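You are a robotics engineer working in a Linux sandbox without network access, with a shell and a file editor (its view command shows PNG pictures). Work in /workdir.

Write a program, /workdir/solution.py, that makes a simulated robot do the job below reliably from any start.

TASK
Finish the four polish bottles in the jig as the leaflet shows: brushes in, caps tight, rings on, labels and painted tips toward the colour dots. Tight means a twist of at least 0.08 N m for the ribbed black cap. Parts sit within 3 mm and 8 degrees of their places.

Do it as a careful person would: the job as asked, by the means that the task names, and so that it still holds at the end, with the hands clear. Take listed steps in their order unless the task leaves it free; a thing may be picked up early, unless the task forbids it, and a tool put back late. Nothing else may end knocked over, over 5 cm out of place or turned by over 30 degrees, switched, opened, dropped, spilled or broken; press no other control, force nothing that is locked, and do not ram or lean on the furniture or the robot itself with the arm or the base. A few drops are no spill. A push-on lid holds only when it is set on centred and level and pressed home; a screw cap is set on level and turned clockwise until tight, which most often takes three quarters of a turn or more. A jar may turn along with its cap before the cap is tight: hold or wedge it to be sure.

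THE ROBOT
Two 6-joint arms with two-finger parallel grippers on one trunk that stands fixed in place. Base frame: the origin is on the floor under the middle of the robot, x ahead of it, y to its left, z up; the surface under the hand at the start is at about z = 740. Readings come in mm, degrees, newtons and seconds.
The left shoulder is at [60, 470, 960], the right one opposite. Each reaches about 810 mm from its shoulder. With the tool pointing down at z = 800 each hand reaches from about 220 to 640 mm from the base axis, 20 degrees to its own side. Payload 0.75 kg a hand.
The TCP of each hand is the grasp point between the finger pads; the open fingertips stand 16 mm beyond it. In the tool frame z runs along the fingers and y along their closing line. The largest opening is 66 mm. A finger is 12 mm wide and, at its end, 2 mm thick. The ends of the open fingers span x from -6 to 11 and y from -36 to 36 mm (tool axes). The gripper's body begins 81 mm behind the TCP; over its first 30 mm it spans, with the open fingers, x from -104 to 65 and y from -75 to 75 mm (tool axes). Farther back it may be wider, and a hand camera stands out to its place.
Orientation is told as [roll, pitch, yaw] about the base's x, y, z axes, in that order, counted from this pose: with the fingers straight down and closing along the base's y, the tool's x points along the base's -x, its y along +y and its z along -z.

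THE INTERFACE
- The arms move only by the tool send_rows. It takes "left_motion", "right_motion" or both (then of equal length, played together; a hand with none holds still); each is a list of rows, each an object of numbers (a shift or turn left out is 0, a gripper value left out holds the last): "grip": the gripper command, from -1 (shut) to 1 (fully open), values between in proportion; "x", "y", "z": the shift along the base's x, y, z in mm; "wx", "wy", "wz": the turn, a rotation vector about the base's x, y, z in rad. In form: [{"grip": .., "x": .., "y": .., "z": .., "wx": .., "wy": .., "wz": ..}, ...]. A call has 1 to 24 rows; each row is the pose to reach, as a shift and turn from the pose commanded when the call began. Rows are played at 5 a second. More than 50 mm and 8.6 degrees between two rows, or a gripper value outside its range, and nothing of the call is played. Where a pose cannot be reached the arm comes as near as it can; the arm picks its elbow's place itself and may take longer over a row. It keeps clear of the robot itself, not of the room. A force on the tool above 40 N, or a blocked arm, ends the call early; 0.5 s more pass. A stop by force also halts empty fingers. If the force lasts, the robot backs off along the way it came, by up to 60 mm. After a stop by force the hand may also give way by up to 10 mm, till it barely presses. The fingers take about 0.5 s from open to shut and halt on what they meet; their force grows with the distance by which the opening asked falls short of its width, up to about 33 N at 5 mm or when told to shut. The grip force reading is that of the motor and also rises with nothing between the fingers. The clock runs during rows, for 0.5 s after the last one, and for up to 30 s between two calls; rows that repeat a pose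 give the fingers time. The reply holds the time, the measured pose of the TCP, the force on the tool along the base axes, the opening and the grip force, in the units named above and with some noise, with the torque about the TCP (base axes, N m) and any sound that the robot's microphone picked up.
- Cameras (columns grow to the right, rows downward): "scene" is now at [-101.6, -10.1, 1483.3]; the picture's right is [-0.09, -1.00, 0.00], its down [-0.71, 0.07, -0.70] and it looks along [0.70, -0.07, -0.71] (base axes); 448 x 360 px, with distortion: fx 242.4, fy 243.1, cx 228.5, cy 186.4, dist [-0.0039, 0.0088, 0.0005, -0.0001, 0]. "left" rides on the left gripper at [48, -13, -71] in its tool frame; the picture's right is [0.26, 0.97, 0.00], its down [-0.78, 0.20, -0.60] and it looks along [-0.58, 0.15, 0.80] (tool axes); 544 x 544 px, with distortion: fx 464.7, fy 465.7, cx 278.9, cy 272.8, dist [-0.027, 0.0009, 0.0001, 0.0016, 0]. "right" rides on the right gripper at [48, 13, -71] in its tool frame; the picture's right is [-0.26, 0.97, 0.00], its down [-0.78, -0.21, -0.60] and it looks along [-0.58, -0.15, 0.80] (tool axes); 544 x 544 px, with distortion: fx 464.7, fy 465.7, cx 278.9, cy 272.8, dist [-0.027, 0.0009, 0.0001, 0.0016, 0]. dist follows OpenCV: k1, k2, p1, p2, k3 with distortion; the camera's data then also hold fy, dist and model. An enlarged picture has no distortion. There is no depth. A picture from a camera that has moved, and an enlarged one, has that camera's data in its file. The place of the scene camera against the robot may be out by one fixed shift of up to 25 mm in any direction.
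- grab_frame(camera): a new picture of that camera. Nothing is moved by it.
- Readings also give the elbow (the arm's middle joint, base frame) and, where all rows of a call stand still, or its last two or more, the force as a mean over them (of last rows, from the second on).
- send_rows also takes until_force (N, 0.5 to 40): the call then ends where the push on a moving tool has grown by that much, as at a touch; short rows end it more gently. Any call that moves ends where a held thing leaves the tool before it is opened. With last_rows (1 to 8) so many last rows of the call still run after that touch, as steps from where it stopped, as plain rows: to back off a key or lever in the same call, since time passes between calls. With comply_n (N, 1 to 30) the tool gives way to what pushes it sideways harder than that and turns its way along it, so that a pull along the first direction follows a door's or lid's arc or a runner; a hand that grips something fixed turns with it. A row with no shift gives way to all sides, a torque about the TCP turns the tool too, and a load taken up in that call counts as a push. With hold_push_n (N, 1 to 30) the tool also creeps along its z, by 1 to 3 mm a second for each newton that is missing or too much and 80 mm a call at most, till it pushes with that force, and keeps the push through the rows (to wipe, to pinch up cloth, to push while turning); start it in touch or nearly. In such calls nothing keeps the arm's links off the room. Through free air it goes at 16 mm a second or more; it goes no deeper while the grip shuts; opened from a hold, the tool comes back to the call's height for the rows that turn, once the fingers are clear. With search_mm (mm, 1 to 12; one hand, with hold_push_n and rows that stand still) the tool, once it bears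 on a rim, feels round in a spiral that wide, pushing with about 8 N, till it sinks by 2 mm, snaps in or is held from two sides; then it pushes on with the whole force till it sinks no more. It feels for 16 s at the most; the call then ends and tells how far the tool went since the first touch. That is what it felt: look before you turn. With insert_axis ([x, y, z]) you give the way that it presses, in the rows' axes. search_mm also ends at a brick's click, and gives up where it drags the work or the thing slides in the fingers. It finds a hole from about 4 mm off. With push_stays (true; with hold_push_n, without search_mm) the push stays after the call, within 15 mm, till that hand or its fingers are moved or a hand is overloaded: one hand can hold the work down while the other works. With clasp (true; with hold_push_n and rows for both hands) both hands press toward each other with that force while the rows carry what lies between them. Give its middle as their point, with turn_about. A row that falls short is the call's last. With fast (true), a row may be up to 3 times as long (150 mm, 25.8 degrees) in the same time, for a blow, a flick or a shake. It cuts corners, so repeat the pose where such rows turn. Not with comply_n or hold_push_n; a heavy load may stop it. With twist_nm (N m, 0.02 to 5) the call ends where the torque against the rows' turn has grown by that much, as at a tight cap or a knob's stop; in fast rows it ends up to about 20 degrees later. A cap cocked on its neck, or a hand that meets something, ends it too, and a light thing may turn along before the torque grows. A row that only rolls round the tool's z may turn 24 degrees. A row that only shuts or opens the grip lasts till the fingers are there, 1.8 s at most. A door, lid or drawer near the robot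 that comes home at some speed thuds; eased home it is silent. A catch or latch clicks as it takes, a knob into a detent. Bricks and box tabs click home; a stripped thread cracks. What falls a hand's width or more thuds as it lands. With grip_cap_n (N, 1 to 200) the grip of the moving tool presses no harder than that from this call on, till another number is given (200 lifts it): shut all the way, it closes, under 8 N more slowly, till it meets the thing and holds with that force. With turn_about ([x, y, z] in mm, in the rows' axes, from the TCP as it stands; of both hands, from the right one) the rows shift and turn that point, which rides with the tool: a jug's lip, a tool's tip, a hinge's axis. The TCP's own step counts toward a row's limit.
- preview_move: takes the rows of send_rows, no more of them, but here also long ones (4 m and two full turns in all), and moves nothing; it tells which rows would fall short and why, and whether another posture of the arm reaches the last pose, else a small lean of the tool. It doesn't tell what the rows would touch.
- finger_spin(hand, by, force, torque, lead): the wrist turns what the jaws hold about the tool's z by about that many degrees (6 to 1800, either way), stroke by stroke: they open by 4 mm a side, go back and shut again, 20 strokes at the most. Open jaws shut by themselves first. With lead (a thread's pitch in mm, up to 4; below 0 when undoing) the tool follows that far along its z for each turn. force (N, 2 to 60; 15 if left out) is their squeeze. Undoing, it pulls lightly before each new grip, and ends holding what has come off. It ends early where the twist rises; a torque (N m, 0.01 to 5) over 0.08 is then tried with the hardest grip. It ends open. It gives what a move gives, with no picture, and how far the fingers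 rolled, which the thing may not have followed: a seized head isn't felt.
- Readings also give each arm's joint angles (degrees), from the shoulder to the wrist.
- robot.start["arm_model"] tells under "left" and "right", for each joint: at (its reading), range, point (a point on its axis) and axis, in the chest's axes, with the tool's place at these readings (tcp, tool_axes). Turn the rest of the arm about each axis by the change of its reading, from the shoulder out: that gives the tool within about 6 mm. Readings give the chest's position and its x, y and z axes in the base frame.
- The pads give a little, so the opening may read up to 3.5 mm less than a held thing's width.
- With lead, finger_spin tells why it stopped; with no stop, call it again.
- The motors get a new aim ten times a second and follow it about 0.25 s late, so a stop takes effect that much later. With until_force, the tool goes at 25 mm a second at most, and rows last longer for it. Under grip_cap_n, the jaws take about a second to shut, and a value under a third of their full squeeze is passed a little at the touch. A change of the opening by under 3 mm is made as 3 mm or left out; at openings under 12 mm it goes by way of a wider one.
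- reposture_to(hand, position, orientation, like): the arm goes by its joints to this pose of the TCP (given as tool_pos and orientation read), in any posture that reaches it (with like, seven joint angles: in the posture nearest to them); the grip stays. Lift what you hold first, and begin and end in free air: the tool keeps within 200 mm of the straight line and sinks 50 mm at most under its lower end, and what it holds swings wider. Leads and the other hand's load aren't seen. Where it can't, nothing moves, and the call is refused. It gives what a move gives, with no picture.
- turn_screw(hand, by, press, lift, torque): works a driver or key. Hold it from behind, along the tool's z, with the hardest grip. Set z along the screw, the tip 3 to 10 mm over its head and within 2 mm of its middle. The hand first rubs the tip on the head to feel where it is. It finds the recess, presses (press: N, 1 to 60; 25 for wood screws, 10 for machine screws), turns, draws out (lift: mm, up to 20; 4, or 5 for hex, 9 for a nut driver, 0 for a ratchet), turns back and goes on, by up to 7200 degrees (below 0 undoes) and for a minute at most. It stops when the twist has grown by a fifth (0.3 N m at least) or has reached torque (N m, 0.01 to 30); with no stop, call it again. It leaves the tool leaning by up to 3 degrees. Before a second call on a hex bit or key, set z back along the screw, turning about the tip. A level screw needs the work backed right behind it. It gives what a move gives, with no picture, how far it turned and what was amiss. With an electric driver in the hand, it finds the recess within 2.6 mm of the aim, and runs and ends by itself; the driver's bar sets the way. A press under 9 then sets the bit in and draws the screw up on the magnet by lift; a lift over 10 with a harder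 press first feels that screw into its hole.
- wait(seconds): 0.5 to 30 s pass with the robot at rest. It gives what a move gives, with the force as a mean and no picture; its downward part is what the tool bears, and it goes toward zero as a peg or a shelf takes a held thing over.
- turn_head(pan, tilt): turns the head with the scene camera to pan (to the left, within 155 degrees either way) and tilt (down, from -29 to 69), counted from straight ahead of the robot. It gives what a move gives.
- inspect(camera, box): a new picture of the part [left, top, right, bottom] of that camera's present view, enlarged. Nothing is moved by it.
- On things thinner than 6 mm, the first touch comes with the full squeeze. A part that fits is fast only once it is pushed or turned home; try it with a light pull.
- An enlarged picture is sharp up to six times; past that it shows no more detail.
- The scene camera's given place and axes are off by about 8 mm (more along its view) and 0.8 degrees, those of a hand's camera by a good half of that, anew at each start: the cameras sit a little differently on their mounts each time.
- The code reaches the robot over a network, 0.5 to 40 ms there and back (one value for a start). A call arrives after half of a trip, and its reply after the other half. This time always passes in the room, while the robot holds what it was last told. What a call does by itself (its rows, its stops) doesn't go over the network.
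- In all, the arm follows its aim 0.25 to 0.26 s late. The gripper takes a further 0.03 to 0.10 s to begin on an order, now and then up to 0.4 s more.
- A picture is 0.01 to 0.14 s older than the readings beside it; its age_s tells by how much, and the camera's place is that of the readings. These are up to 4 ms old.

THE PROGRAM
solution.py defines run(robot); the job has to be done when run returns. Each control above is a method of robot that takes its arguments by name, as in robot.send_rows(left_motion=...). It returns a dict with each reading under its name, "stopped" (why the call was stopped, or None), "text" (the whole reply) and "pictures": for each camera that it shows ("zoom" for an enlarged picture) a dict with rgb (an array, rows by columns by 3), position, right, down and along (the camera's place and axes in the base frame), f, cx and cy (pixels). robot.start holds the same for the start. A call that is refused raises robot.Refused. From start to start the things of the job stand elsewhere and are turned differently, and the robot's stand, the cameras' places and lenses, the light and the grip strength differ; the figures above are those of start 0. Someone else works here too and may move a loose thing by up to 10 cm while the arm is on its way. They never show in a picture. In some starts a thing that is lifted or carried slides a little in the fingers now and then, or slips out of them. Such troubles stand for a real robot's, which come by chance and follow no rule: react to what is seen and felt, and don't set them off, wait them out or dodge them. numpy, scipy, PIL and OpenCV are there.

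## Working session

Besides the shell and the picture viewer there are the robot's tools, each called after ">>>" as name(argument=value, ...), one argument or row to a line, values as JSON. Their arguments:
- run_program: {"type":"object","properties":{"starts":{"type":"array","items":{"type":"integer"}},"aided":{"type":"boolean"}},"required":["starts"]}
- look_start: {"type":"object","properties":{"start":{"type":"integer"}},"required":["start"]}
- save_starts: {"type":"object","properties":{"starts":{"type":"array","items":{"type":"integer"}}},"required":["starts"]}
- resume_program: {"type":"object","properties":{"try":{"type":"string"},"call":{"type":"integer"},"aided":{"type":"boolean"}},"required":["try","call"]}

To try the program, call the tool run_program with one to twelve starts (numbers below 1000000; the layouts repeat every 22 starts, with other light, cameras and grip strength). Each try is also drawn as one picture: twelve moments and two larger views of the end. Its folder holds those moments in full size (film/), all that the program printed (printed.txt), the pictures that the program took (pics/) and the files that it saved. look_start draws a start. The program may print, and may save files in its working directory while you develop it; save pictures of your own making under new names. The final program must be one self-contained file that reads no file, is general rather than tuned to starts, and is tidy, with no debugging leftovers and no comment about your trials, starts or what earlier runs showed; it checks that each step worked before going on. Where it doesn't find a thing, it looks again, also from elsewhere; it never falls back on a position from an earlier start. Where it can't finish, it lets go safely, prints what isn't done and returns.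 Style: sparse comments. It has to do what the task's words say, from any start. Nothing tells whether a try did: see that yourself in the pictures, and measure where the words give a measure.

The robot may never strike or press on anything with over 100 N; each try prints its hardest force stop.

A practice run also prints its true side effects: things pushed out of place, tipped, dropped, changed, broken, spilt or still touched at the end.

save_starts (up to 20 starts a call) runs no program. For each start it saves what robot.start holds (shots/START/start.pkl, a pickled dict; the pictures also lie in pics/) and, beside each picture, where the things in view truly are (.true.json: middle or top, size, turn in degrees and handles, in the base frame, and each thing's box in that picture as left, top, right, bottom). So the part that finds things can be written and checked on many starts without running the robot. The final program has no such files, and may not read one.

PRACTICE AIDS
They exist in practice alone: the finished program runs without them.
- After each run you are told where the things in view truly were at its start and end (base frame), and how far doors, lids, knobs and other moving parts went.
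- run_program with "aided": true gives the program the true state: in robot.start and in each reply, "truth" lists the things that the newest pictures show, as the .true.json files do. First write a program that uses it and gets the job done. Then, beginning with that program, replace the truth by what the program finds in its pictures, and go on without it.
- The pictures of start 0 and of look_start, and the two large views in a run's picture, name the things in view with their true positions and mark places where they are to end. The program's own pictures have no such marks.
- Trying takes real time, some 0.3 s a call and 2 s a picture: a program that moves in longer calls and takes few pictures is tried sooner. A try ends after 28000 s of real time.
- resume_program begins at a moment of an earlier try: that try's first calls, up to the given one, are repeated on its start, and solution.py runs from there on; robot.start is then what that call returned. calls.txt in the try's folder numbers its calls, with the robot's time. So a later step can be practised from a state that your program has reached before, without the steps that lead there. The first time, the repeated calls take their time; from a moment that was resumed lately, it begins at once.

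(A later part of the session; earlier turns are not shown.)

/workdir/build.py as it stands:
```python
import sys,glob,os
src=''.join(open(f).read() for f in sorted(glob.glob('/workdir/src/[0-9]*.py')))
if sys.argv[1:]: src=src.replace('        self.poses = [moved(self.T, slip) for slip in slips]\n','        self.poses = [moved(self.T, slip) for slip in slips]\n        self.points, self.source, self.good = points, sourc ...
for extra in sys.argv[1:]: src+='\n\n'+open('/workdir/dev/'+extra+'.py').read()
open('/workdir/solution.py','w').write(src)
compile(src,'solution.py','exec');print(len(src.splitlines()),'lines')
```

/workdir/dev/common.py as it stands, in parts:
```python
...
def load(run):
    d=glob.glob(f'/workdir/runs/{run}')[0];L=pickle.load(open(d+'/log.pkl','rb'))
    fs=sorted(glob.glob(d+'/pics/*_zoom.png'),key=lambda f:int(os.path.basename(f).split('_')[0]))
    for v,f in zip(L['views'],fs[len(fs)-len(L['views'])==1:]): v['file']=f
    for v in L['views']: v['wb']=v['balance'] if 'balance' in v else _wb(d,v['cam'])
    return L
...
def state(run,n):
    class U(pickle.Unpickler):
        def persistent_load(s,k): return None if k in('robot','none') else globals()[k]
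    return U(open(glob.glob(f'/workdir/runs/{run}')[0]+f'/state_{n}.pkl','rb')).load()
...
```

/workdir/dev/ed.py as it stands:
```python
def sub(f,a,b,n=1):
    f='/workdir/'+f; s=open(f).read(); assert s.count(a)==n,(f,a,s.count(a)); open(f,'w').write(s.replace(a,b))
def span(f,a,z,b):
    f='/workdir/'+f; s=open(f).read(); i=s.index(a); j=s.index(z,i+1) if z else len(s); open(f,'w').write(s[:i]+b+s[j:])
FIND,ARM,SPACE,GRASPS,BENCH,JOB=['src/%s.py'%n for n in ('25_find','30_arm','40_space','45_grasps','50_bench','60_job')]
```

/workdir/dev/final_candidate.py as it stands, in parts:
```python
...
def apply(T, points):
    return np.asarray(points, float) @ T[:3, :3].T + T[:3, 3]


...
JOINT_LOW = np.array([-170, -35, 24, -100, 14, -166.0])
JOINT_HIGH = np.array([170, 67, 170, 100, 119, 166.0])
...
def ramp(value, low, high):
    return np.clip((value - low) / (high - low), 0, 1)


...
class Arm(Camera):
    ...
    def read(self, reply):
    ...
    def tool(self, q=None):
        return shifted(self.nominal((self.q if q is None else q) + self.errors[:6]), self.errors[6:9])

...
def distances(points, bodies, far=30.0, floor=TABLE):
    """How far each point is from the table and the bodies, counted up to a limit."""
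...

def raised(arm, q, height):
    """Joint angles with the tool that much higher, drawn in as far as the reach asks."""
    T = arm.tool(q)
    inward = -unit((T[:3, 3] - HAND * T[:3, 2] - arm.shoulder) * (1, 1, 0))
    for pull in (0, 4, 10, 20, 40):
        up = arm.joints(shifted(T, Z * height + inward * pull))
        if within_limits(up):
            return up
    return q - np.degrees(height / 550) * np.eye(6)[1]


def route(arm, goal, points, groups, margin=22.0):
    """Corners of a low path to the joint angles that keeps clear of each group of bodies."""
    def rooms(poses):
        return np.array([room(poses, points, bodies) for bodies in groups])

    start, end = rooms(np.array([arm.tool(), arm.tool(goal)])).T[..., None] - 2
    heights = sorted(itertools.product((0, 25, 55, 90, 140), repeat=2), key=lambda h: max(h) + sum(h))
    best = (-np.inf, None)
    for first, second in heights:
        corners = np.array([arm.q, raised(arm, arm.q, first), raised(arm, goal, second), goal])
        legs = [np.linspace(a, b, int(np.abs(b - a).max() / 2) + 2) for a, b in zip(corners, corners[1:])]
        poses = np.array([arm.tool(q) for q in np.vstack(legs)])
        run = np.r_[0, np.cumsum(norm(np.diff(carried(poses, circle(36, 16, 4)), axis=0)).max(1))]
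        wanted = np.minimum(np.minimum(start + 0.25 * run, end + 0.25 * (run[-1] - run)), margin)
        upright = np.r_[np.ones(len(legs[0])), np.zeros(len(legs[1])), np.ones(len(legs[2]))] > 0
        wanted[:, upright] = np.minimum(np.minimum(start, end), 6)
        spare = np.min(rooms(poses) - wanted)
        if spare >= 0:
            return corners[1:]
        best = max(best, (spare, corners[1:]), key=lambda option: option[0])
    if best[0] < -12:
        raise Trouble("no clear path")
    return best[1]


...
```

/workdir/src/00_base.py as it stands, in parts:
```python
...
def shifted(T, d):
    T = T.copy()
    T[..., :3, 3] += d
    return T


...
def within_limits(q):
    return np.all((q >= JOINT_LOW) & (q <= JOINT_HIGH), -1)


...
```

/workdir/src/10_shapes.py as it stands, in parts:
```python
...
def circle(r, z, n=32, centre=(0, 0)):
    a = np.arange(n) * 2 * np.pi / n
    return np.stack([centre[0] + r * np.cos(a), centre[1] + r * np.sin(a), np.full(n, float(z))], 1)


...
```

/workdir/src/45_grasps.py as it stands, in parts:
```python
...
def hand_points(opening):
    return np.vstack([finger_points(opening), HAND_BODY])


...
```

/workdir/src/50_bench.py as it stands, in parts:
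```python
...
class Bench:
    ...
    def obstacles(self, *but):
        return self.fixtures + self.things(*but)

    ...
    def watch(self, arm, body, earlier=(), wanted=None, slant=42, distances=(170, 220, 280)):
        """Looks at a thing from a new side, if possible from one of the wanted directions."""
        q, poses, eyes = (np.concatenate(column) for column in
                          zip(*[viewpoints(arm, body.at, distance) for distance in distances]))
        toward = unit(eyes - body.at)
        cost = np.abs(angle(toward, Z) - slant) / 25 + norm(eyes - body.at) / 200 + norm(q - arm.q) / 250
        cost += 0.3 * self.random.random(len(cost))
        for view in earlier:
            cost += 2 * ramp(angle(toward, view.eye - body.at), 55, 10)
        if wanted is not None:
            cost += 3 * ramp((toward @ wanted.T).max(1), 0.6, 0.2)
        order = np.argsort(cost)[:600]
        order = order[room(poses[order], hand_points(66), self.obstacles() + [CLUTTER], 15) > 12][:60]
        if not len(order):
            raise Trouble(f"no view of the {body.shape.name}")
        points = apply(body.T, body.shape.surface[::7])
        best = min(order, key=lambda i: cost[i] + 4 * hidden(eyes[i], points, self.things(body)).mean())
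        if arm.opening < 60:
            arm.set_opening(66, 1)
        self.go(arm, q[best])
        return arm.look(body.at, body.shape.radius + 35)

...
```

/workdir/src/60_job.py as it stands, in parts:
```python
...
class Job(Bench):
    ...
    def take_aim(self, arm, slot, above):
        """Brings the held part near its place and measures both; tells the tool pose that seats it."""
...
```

```bash
cd /workdir && cat src/30_arm.py
```

```text
# ------------------------------------------------------- cameras and arms

def picture_pose(picture):
    axes = np.array([picture[name] for name in ("right", "down", "along")], float).T
    return pose(picture["position"], Rotation.from_matrix(axes).as_matrix())


class Camera:
    """Subclasses tell where it is, given the errors found so far."""

    def __init__(self, robot, name, sigmas):
        self.robot, self.name, self.sigmas = robot, name, np.array(sigmas, float)
        self.errors, self.cov = np.zeros(len(sigmas)), np.diag(self.sigmas ** 2)
        self.lens = robot.start["pictures"][name]
        self.size = np.array(self.lens["rgb"].shape[1::-1])
        self.balance, self.q = white_balance(self.lens["rgb"]), None

    def screens(self):
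        return []

    def pixel(self, point):
        p = apply(inv(self.place(self.q)), point)
        return self.lens["f"] * p[..., :2] / np.maximum(p[..., 2:], 1) + (self.lens["cx"], self.lens["cy"])

    def look(self, at=None, span=None):
        """The whole view, or the part of it that shows a ball of that radius."""
        corner, size = np.zeros(2), self.size
        if at is not None:
            depth = max(apply(inv(self.place(self.q)), at)[2], 1)
            size = self.size * np.clip(2 * span * self.lens["f"] / depth / self.size.min(), 1 / 6, 1)
            corner = np.clip(self.pixel(at) - size / 2, 0, self.size - size)
        box = [int(v) for v in np.round(np.r_[corner, corner + size])]
        picture = self.robot.inspect(camera=self.name, box=box)["pictures"]["zoom"]
        view = View(picture["rgb"] * self.balance, picture["f"], (picture["cx"], picture["cy"]),
                    self.place(self.q), self.screens(), self.slop)
        view.camera, view.q = self, self.q
        return view

    def doubt(self, q, about):
        """Covariance of the pose that a thing at that place seems to have."""
        J = self.jacobian(q, about)
        return J @ self.cov @ J.T + self.jitter(q, about)

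    def jitter(self, q, about):
        J = np.hstack([slides(np.eye(3)), screws(np.eye(3), self.place(q)[:3, 3], about)])
        return J @ spread(0.4, 0.4, 0.4, *[self.wobble] * 3) @ J.T


class Head(Camera):
    wobble, slop = 0.02, 4.0

    def __init__(self, robot):
        super().__init__(robot, "scene", [15, 15, 15, 0.8, 0.8, 0.8])
        self.given = picture_pose(self.lens)

    def place(self, q):
        return moved(self.given, self.errors)

    def jacobian(self, q, about):
        return np.hstack([slides(np.eye(3)), screws(np.eye(3), self.place(q)[:3, 3], about)])


PAD = np.array([3.4, 0.0, 12.0])
LENS = np.array([48.05, 0.0, -70.95])
FRICTION = np.array([0.27, 0.68, 0.42, 0.12, 0.15, 0.27])
RUN_UP = np.array([0.4, 1.2, 0.6, 1.0, 1.2, 0.8])
GIVE = np.array([0.0, 0.16, 0.15, 0.75, 0.35, 0.0])


def sag(q):
    """How far the command has to lead each joint to bear the arm's weight."""
    T, places, axes = chain(q)
    links = ((1, 0.8, places[2] / 2), (2, 0.7, (places[2] + places[3]) / 2),
             (5, 0.9, places[3] + 90 * T[:3, 2] - 5 * T[:3, 0]))
    lean = np.cross(Z, axes)
    return GIVE * 9.81e-3 * sum(mass * np.sum((centre - places) * lean, 1) * (np.arange(6) <= last)
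                                for last, mass, centre in links)


class Arm(Camera):
    """Its errors: six joint offsets, a shift of the shoulder, a step of the camera on its mount."""
    wobble, slop = 0.15, 1.5

    def __init__(self, robot, name):
        super().__init__(robot, name, [1.5, 1.5, 1.5, 3, 3, 3, 6, 6, 4, 4, 4, 4, 0.5, 0.5, 0.5])
        self.side = 1 if name == "left" else -1
        self.shoulder = np.array([60.0, 470.0 * self.side, 960.0])
        self.read(robot.start)
        self.slack, self.grip, self.sighted = np.zeros(6), 1.0, False
        self.load = self.held = None
        self.order, self.spindle = self.lead(self.q), 0 * Z
        axes = self.nominal(self.q)[:3, :3].T @ picture_pose(self.lens)[:3, :3]
        self.given = pose(LENS - Y * 12.72 * self.side, axes)

    def read(self, reply):
        R = Rotation.from_euler("xyz", reply[self.name + "_orientation"], degrees=True).as_matrix() @ DOWN
        q = joints_for(pose(np.array(reply[self.name + "_tool_pos"]) - self.shoulder, R))
        told = np.array(reply[self.name + "_joint angles"])[[0, 1, 3, 4, 5, 6]]
        told = told * ((-1, 1, 1, -1, 1, -1) if self.side > 0 else 1)
        self.q = q if np.all(np.abs(q - told) < 1.5) else told
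        self.opening = reply[self.name + "_opening"]
        self.force, self.twist = reply[self.name + "_contact_force"], reply[self.name + "_moment"][2]
        self.stopped = reply.get("stopped")

    def nominal(self, q):
        return shifted(chain(q)[0], self.shoulder)

    def lead(self, q):
        return self.nominal(q + sag(q) + FRICTION * self.slack)

    def tool(self, q=None):
        return shifted(self.nominal((self.q if q is None else q) + self.errors[:6]), self.errors[6:9])

    def joints(self, T):
        """NaN where out of reach, or where the elbow would swing out to the side, toward the wall."""
        q = joints_for(shifted(T, -self.shoulder - self.errors[6:9])) - self.errors[:6]
        swing, lean = np.radians(q[..., :1]), np.radians(q[..., 1:2])
        outward = self.side * np.sin(swing) * (UPPER_ARM[0] * np.cos(lean) + UPPER_ARM[2] * np.sin(lean))
        return np.where(outward < 55, q, np.nan)

    def mount(self):
        return moved(self.given, self.errors[9:])

    def place(self, q):
        return self.tool(q) @ self.mount()

    def jacobian(self, q, about):
        T, places, axes = chain(q + self.errors[:6])
        return np.hstack([screws(axes, places + self.shoulder + self.errors[6:9], about), slides(np.eye(3)),
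                          slides(T[:3, :3].T), screws(T[:3, :3].T, self.place(q)[:3, 3], about)])

    def screens(self):
        return [Body(fingers(self.opening), self.tool())]

    def dropped(self):
        return self.load is not None and self.opening < 3

    def play(self, orders, grips=None, **options):
        """Sends commanded poses, split up as far as the limits on rows ask."""
        rows, last = [], self.order
        for i, order in enumerate(orders):
            step = gap(order, last)
            count = int(max(norm(step[:3]) / 48, norm(step[3:]) / 8.3)) + 1
            rows += [(moved(last, step * k / count), self.grip if grips is None else grips[i])
                     for k in range(1, count + 1)]
            last = order
        for first in range(0, len(rows), 24):
            batch = rows[first:first + 24]
            steps = [gap(order, self.order) * np.r_[1, 1, 1, [np.pi / 180] * 3] for order, _ in batch]
            motion = [dict(zip(("x", "y", "z", "wx", "wy", "wz", "grip"), map(float, (*step, grip))))
                      for step, (_, grip) in zip(steps, batch)]
            try:
                self.read(self.robot.send_rows(**{self.name + "_motion": motion}, **options))
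            except self.robot.Refused as refusal:
                raise Trouble(f"a move was refused: {refusal}")
            self.order, self.grip = batch[-1]
            if self.stopped:
                self.slack = np.zeros(6)
                self.order, self.spindle = self.lead(self.q), 0.1 * Z
                return False
        return True

    def anchor(self):
        """Reckons the commanded pose anew after a free move; the spindle averages what these tell of its z axis."""
        order = self.lead(self.q)
        self.order, self.spindle = order, 0.95 * order[:3, :3].T @ self.order[:3, :3] @ self.spindle + Z

    def follow(self, path, free=True, hold=1, **options):
        """Runs through joint angles, leading each joint by its friction and its sag."""
        orders, last = [], self.q
        for q in path:
            slack = np.where(np.abs(q - last) > 0.02, np.sign(q - last), self.slack)
            reverses, self.slack = any(slack[:3] != self.slack[:3]), slack
            orders += [self.lead(last)] * (reverses and not orders) + [self.lead(q)]
            last = q
        done = self.play(orders + orders[-1:] * hold, **options)
        if self.dropped():
            raise Trouble(f"the {self.load.kind} has slipped out")
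        if free and done:
            self.anchor()
        return done

    def line(self, T, pace=8.0, **options):
        """Moves the tool straight to a pose, by that many millimetres a row."""
        start = self.tool()
        step = gap(T, start)
        shares = np.linspace(0, 1, int(max(norm(step[:3]) / pace, norm(step[3:]) / 5)) + 2)[1:]
        path = self.joints(np.array([moved(start, step * share) for share in shares]))
        path = path[np.isfinite(path).all(1)]
        if len(path) < 0.6 * len(shares):
            raise Trouble("out of reach")
        return self.follow(path, **options)

    def miss(self, T, point=PAD):
        return gap(T, self.tool(), apply(self.tool(), point))

    def push(self):
        """By how many millimetres the command lies lower than the last free move has needed."""
        return self.lead(self.q)[2, 3] - self.order[2, 3]

    def nudge(self, step, point=PAD, rows=1):
        about = apply(self.order, point)
        return self.play([moved(self.order, step * (k + 1) / rows, about) for k in range(rows)])

    def roll(self, by, pace=8.0, sink=0.0, **options):
        """Turns the last joint alone; clockwise from above for a hand that points down."""
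        step = np.r_[-Z * sink, self.order[:3, :3] @ unit(self.spindle) * by]
        count = int(abs(by) / pace + 0.99)
        return self.play([moved(self.order, step * (k + 1) / count) for k in range(count)], **options)

    def settle(self, T, point=PAD, onward=-Z, within=0.6, tries=5):
        """Runs up to a pose, each joint from the side on which it will go on, till friction leaves little miss."""
        trend = self.joints(shifted(T, onward * 15)) - self.joints(T)
        self.slack, mark = np.where(trend < -0.05, -1.0, 1.0), T
        for count in range(tries):
            q = self.joints(mark)
            if not np.isfinite(q).all():
                raise Trouble("out of reach")
            lags = [RUN_UP + 2 * FRICTION] * 2 + [RUN_UP * k for k in (0.6, 0.3, 0, 0)]
            if not self.play([self.lead(q - self.slack * lag) for lag in lags]):
                raise Trouble("the hand met something")
            miss = self.miss(T, point)
            if norm(np.cross(miss[:3], onward)) < within * (1 + 0.15 * count) and norm(miss[:3]) < 2.5:
                break
            mark = moved(mark, miss * (0.6, 0.6, 0.6, 0.3, 0.3, 0.3), apply(mark, point))
        self.anchor()

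    def sweep(self, *corners, pace=40.0):
        """Joint angles along a path through the corners, easing in and out."""
        corners = np.array([self.q, *corners])
        lengths = np.max(np.abs(np.diff(corners, axis=0)) * (10, 10, 7, 5, 5, 5), 1) + 1e-6
        run = np.r_[0, np.cumsum(lengths)]
        count = int(run[-1] / pace + 2)
        pace_of = np.minimum(1, np.minimum(np.arange(count) + 1, count - np.arange(count) - 0.6) / 2.5)
        at = np.cumsum(pace_of) / pace_of.sum() * run[-1]
        return np.stack([np.interp(at, run, corners[:, j]) for j in range(6)], 1)

    def set_opening(self, opening, hold=3, **options):
        self.play([self.order] * (1 + hold), [np.clip(opening / 33 - 1, -1, 1)] * (1 + hold), **options)


class Calibration:
    """Finds the errors of arms and cameras from pictures of the fingers and of flat things."""

    def __init__(self, cameras):
        self.cameras, self.sightings, self.places, self.marks = cameras, [], [], {}

    def mark(self, body):
        """From now on the body counts as a landmark that lies at a new place."""
        self.marks[body] = len(self.places)
        self.places.append(body.T)

    def add(self, view, fit, body=None):
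        """Takes in a fit of a landmark or, with none given, of the fingers."""
        rough = 0.8 if fit.shape.name == "board" else 0.15
        cov = np.linalg.inv(fit.info + np.eye(6) * 1e-4) + spread(rough, rough, rough, 0.1, 0.1, 0.1)
        seen = inv(view.T) @ fit.T
        self.sightings.append((view.camera, view.q, seen, cov, self.marks.get(body)))
        self.solve()
        view.renew()
        fit.T = view.T @ seen
        if body:
            body.T = self.places[self.marks[body]]

    def solve(self):
        ends = np.cumsum([0] + [len(camera.errors) for camera in self.cameras])
        spans = {camera: slice(a, b) for camera, a, b in zip(self.cameras, ends, ends[1:])}
        sigmas = np.concatenate([camera.sigmas for camera in self.cameras] + [[1e3] * 3] * len(self.places))
        level = np.eye(6)[:, [0, 1, 5]]
        for _ in range(3):
            H = np.diag(sigmas ** -2.0)
            g = H @ np.concatenate([camera.errors for camera in self.cameras] + [np.zeros(3)] * len(self.places))
            for camera, q, seen, cov, index in self.sightings:
                seen = camera.place(q) @ seen
                about = seen[:3, 3]
                J = np.zeros((6, len(sigmas)))
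                J[:, spans[camera]] = camera.jacobian(q, about)
                if index is None:
                    J[:, spans[camera]][:, :9] = 0
                    miss = -gap(camera.tool(q), seen)
                else:
                    J[:, ends[-1] + 3 * index:][:, :3] = -level
                    miss, cov = -gap(self.places[index], seen), cov + camera.jitter(q, about)
                W = np.linalg.inv(cov)
                W /= np.sqrt(1 + miss @ W @ miss / 12)
                H += J.T @ W @ J
                g += J.T @ W @ miss
            step = -np.linalg.solve(H, g)
            for camera, span in spans.items():
                camera.errors, camera.cov = camera.errors + step[span], np.linalg.inv(H[span, span])
            self.places = [moved(T, level @ d) for T, d in zip(self.places, step[ends[-1]:].reshape(-1, 3))]
```

```bash
cd /workdir && cat > /tmp/t6.py <<'E'
exec(open('/workdir/dev/common.py').read())
L=load('047_start143')
for n,k,r in L['moves']:
    if n in (390,392,437,439): print(n,r['right_joint angles'],r['right_elbow'],r['right_tool_pos'])
B=state('047_start143',392); a=B.arms[1]; print(a.q, JOINT_LOW, JOINT_HIGH)
print([ (round(float(distances(apply(a.tool(),hand_points(66)),[b],200,-1e9).min())), b.shape.name) for b in B.obstacles()])
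# all force stops in the logs
for f in sorted(glob.glob('runs/04[0-7]_*/log.pkl')):
    L=pickle.load(open(f,'rb'))
    for n,k,r in L['moves']:
        if r.get('stopped') and 'left the tool' not in r['stopped']:
            s='left' if 'left_motion' in k else 'right'; print(f[5:18],n,s,r['stopped'][15:90],r[s+'_joint angles'],r[s+'_tool_pos'])
E
python3 /tmp/t6.py; ./vw 047_start142 36,37,46,47,48,49 3 0.8; ./ln 047_start142 105 126 | cut -c1-220;  ./ln 047_start142 204 260 | cut -c1-220
```

```text
390 [27.1, 38.2, 0.0, 74.3, -5.3, 53.6, -7.7] [267.1, -364.1, 1158.9] [563.2, -228.8, 850.8]
392 [17.4, 61.2, 0.0, 22.6, 13.5, 87.5, -118.8] [338.0, -383.0, 1051.9] [637.2, -240.5, 892.5]
437 [29.0, 39.1, 0.0, 73.0, -5.2, 54.4, 14.0] [265.9, -356.1, 1154.8] [557.4, -211.2, 849.4]
439 [16.7, 61.7, 0.0, 23.7, 13.6, 92.0, -80.9] [340.0, -385.9, 1049.9] [621.7, -252.7, 880.2]
[  17.37   61.21   22.64   13.55   87.47 -118.75] [-170.  -35.   24. -100.   14. -166.] [170.  67. 170. 100. 119. 166.]
[(200, 'fixture'), (131, 'fixture'), (170, 'fixture'), (200, 'fixture'), (200, 'board'), (81, 'board'), (200, 'jig'), (200, 'brush'), (200, 'brush'), (80, 'brush'), (73, 'brush'), (200, 'bottle'), (200, 'bottle'), (200, 'bottle'), (200, 'bottle'), (200, 'ring'), (200, 'ring'), (200, 'ring'), (200, 'ring'), (129, 'cap'), (160, 'cap'), (144, 'cap'), (200, 'cap')]
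044_start124/ 64 left 4 (left hand): the arm was blocked (hand on something outside); the command [56.3, 59.8, 0.0, 47.0, 0.0, 71.7, -1.2] [382.9, -13.6, 773.0]
046_start137/ 61 left 4 (left hand): the arm was blocked (hand on something outside); the command [47.9, 56.9, 0.0, 53.1, -3.2, 68.0, -0.5] [451.6, 51.6, 772.0]
047_start143/ 392 right 17 (right hand): the force on the tool passed its limit at 40 N (the readin [17.4, 61.2, 0.0, 22.6, 13.5, 87.5, -118.8] [637.2, -240.5, 892.5]
047_start143/ 439 right 16 (right hand): the force on the tool passed its limit at 40 N (the readin [16.7, 61.7, 0.0, 23.7, 13.6, 92.0, -80.9] [621.7, -252.7, 880.2]
[106 188s v33] == bring_jig [] real 116
[111 202s v35] locate pin-bottle (639.1,298.0,773.2) yaw -146 tilt 0.1 views 2 oriented True [([639.0, 297.0, 772.0], -146.0, 0)]
[111 202s v35] plan pin-bottle left final True cost 4.4 w 28.0 open 44 tilt 36/36 to (398.5,-86.5,773.0) yaw 113 tilt 0.0
[118 219s v36] settle 1 [ 0.2 1.5 -1. 0.1 -0.1 0.2]
[120 222s v36] grasp pin-bottle (639.8,298.7,773.5) yaw -146 tilt 0.1 opening 27.2 held [-0.24 0. -1.03]
[125 239s v37] sight_load 0.78 n117 [-0.7 -0.1 0.6 0. 0.1 -0.5] 
[204 360s v48] sight_load 0.78 n117 [-0. -0. 0. -0. -0. 0.1] 
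[216 375s v48] lower short -0.7 miss [-1. -0.1 0.7 0.1 -0. 0. ] F [-8.6, 13.1, 11.0]
[223 393s v49] confirm OK pin-bottle 0 [([398.0, -88.0, 773.0], 113.0, 0)] jig [([358.0, 13.0, 752.0], 113.0, 0)]
[231 414s v51] locate tea-bottle (454.5,200.5,754.6) yaw 68 tilt 89.8 views 2 oriented True [([454.0, 199.0, 754.0], -127.0, 90)]
[231 414s v51] plan tea-bottle left final False cost 7.1 w 28.0 open 44 tilt 45/45 to (370.0,340.0,764.0) yaw -72 tilt 0.0
[238 427s v52] grasp tea-bottle (455.2,201.3,754.0) yaw -119 tilt 90.4 opening 27.2 held [-0.25 0. -0.02]
[241 434s v53] sight_load 0.76 n120 [-0.3 -0.1 -0.5 0.2 -0.3 0.1] 
[246 439s v53] lower short 0.2 miss [-1.3 0. -0.2 -0.1 0.3 -0.2] F [-4.2, 2.6, 11.0]
[249 443s v53] plan tea-bottle left final True cost 1.2 w 28.0 open 44 tilt 9/9 to (370.6,-20.0,773.0) yaw 113 tilt 0.0
```

View /workdir/m1.png

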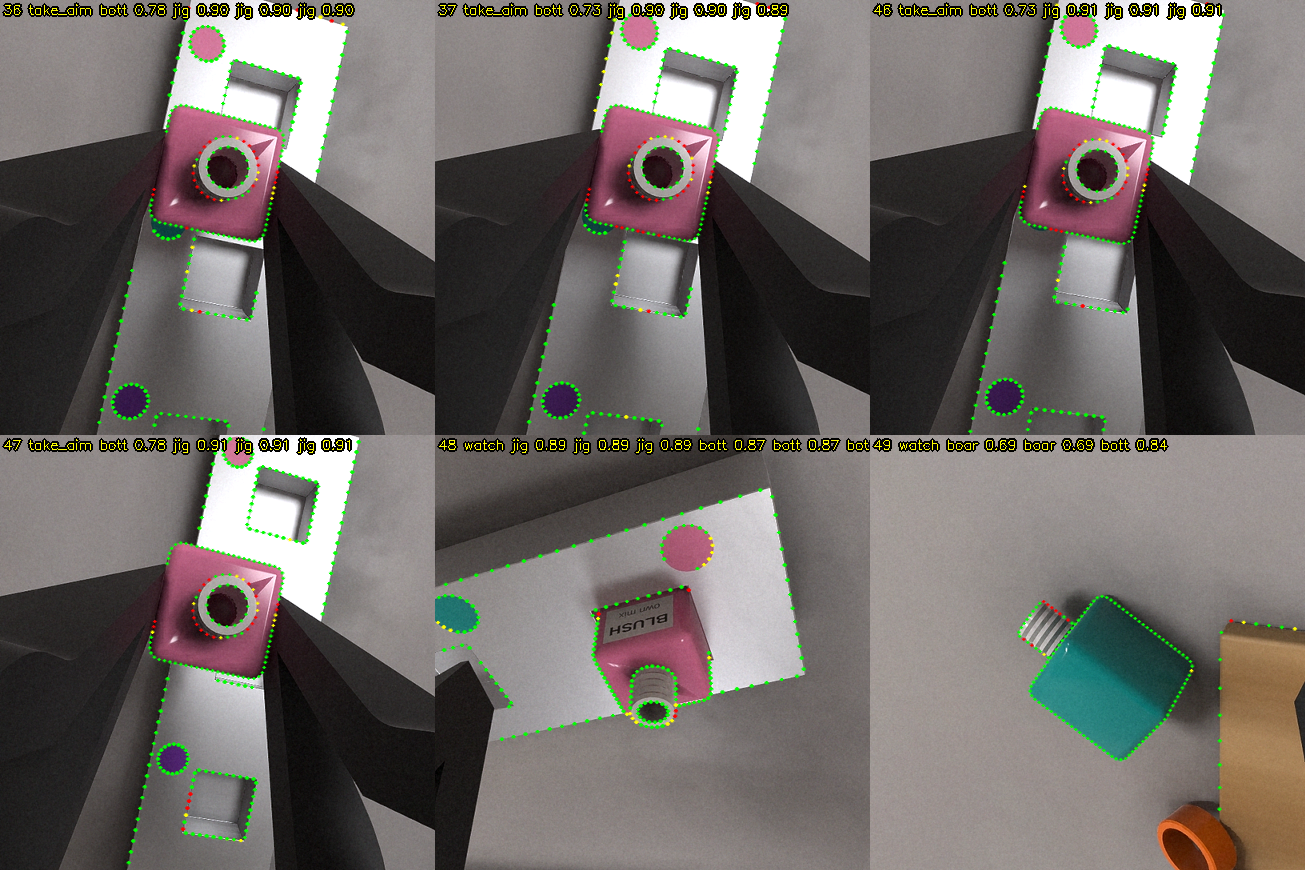

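```bash
cd /workdir && cat > /tmp/e.py <<'E'
exec(open('/workdir/dev/ed.py').read())
sub(SPACE,'''def raised(arm, q, height):
    """Joint angles with the tool that much higher, drawn in as far as the reach asks."""''','''def raised(arm, q, height, bend=0.0):
    """Joint angles with the tool that much higher, drawn in as far as the reach and the elbow's least bend ask."""''')
sub(SPACE,'''        if within_limits(up):
            return up''','''        if within_limits(up) and up[2] > min(bend, q[2] - 1):
            return up''')
sub(SPACE,'raised(arm, arm.q, first), raised(arm, goal, second), goal]','raised(arm, arm.q, first, 31), raised(arm, goal, second, 31), goal]')
sub(BENCH,'''        cost += 0.3 * self.random.random(len(cost))
''','''        cost += ramp(q[:, 2], 36, 24) + 0.3 * self.random.random(len(cost))
''')
sub(JOB,'''        for _ in range(3):
            tool = self.take_aim(arm, slot, above)
''','''        for count in range(3):
            aside = self.random.choice(circle(1.3, 0, 8)) * (count * arm.load.tries > 0)
            tool = shifted(self.take_aim(arm, slot, above), aside)
''')
E
python3 /tmp/e.py; grep -n "def shifted" -A6 src/00_base.py; python3 -c "
import numpy as np
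print(np.random.default_rng(0).choice(np.arange(24.).reshape(8,3)))"; python3 build.py log trace
```

```text
79:def shifted(T, d):
80-    T = T.copy()
81-    T[..., :3, 3] += d
82-    return T
83-
84-
85-def moved(T, step, about=None):
[18. 19. 20.]
2550 lines
```

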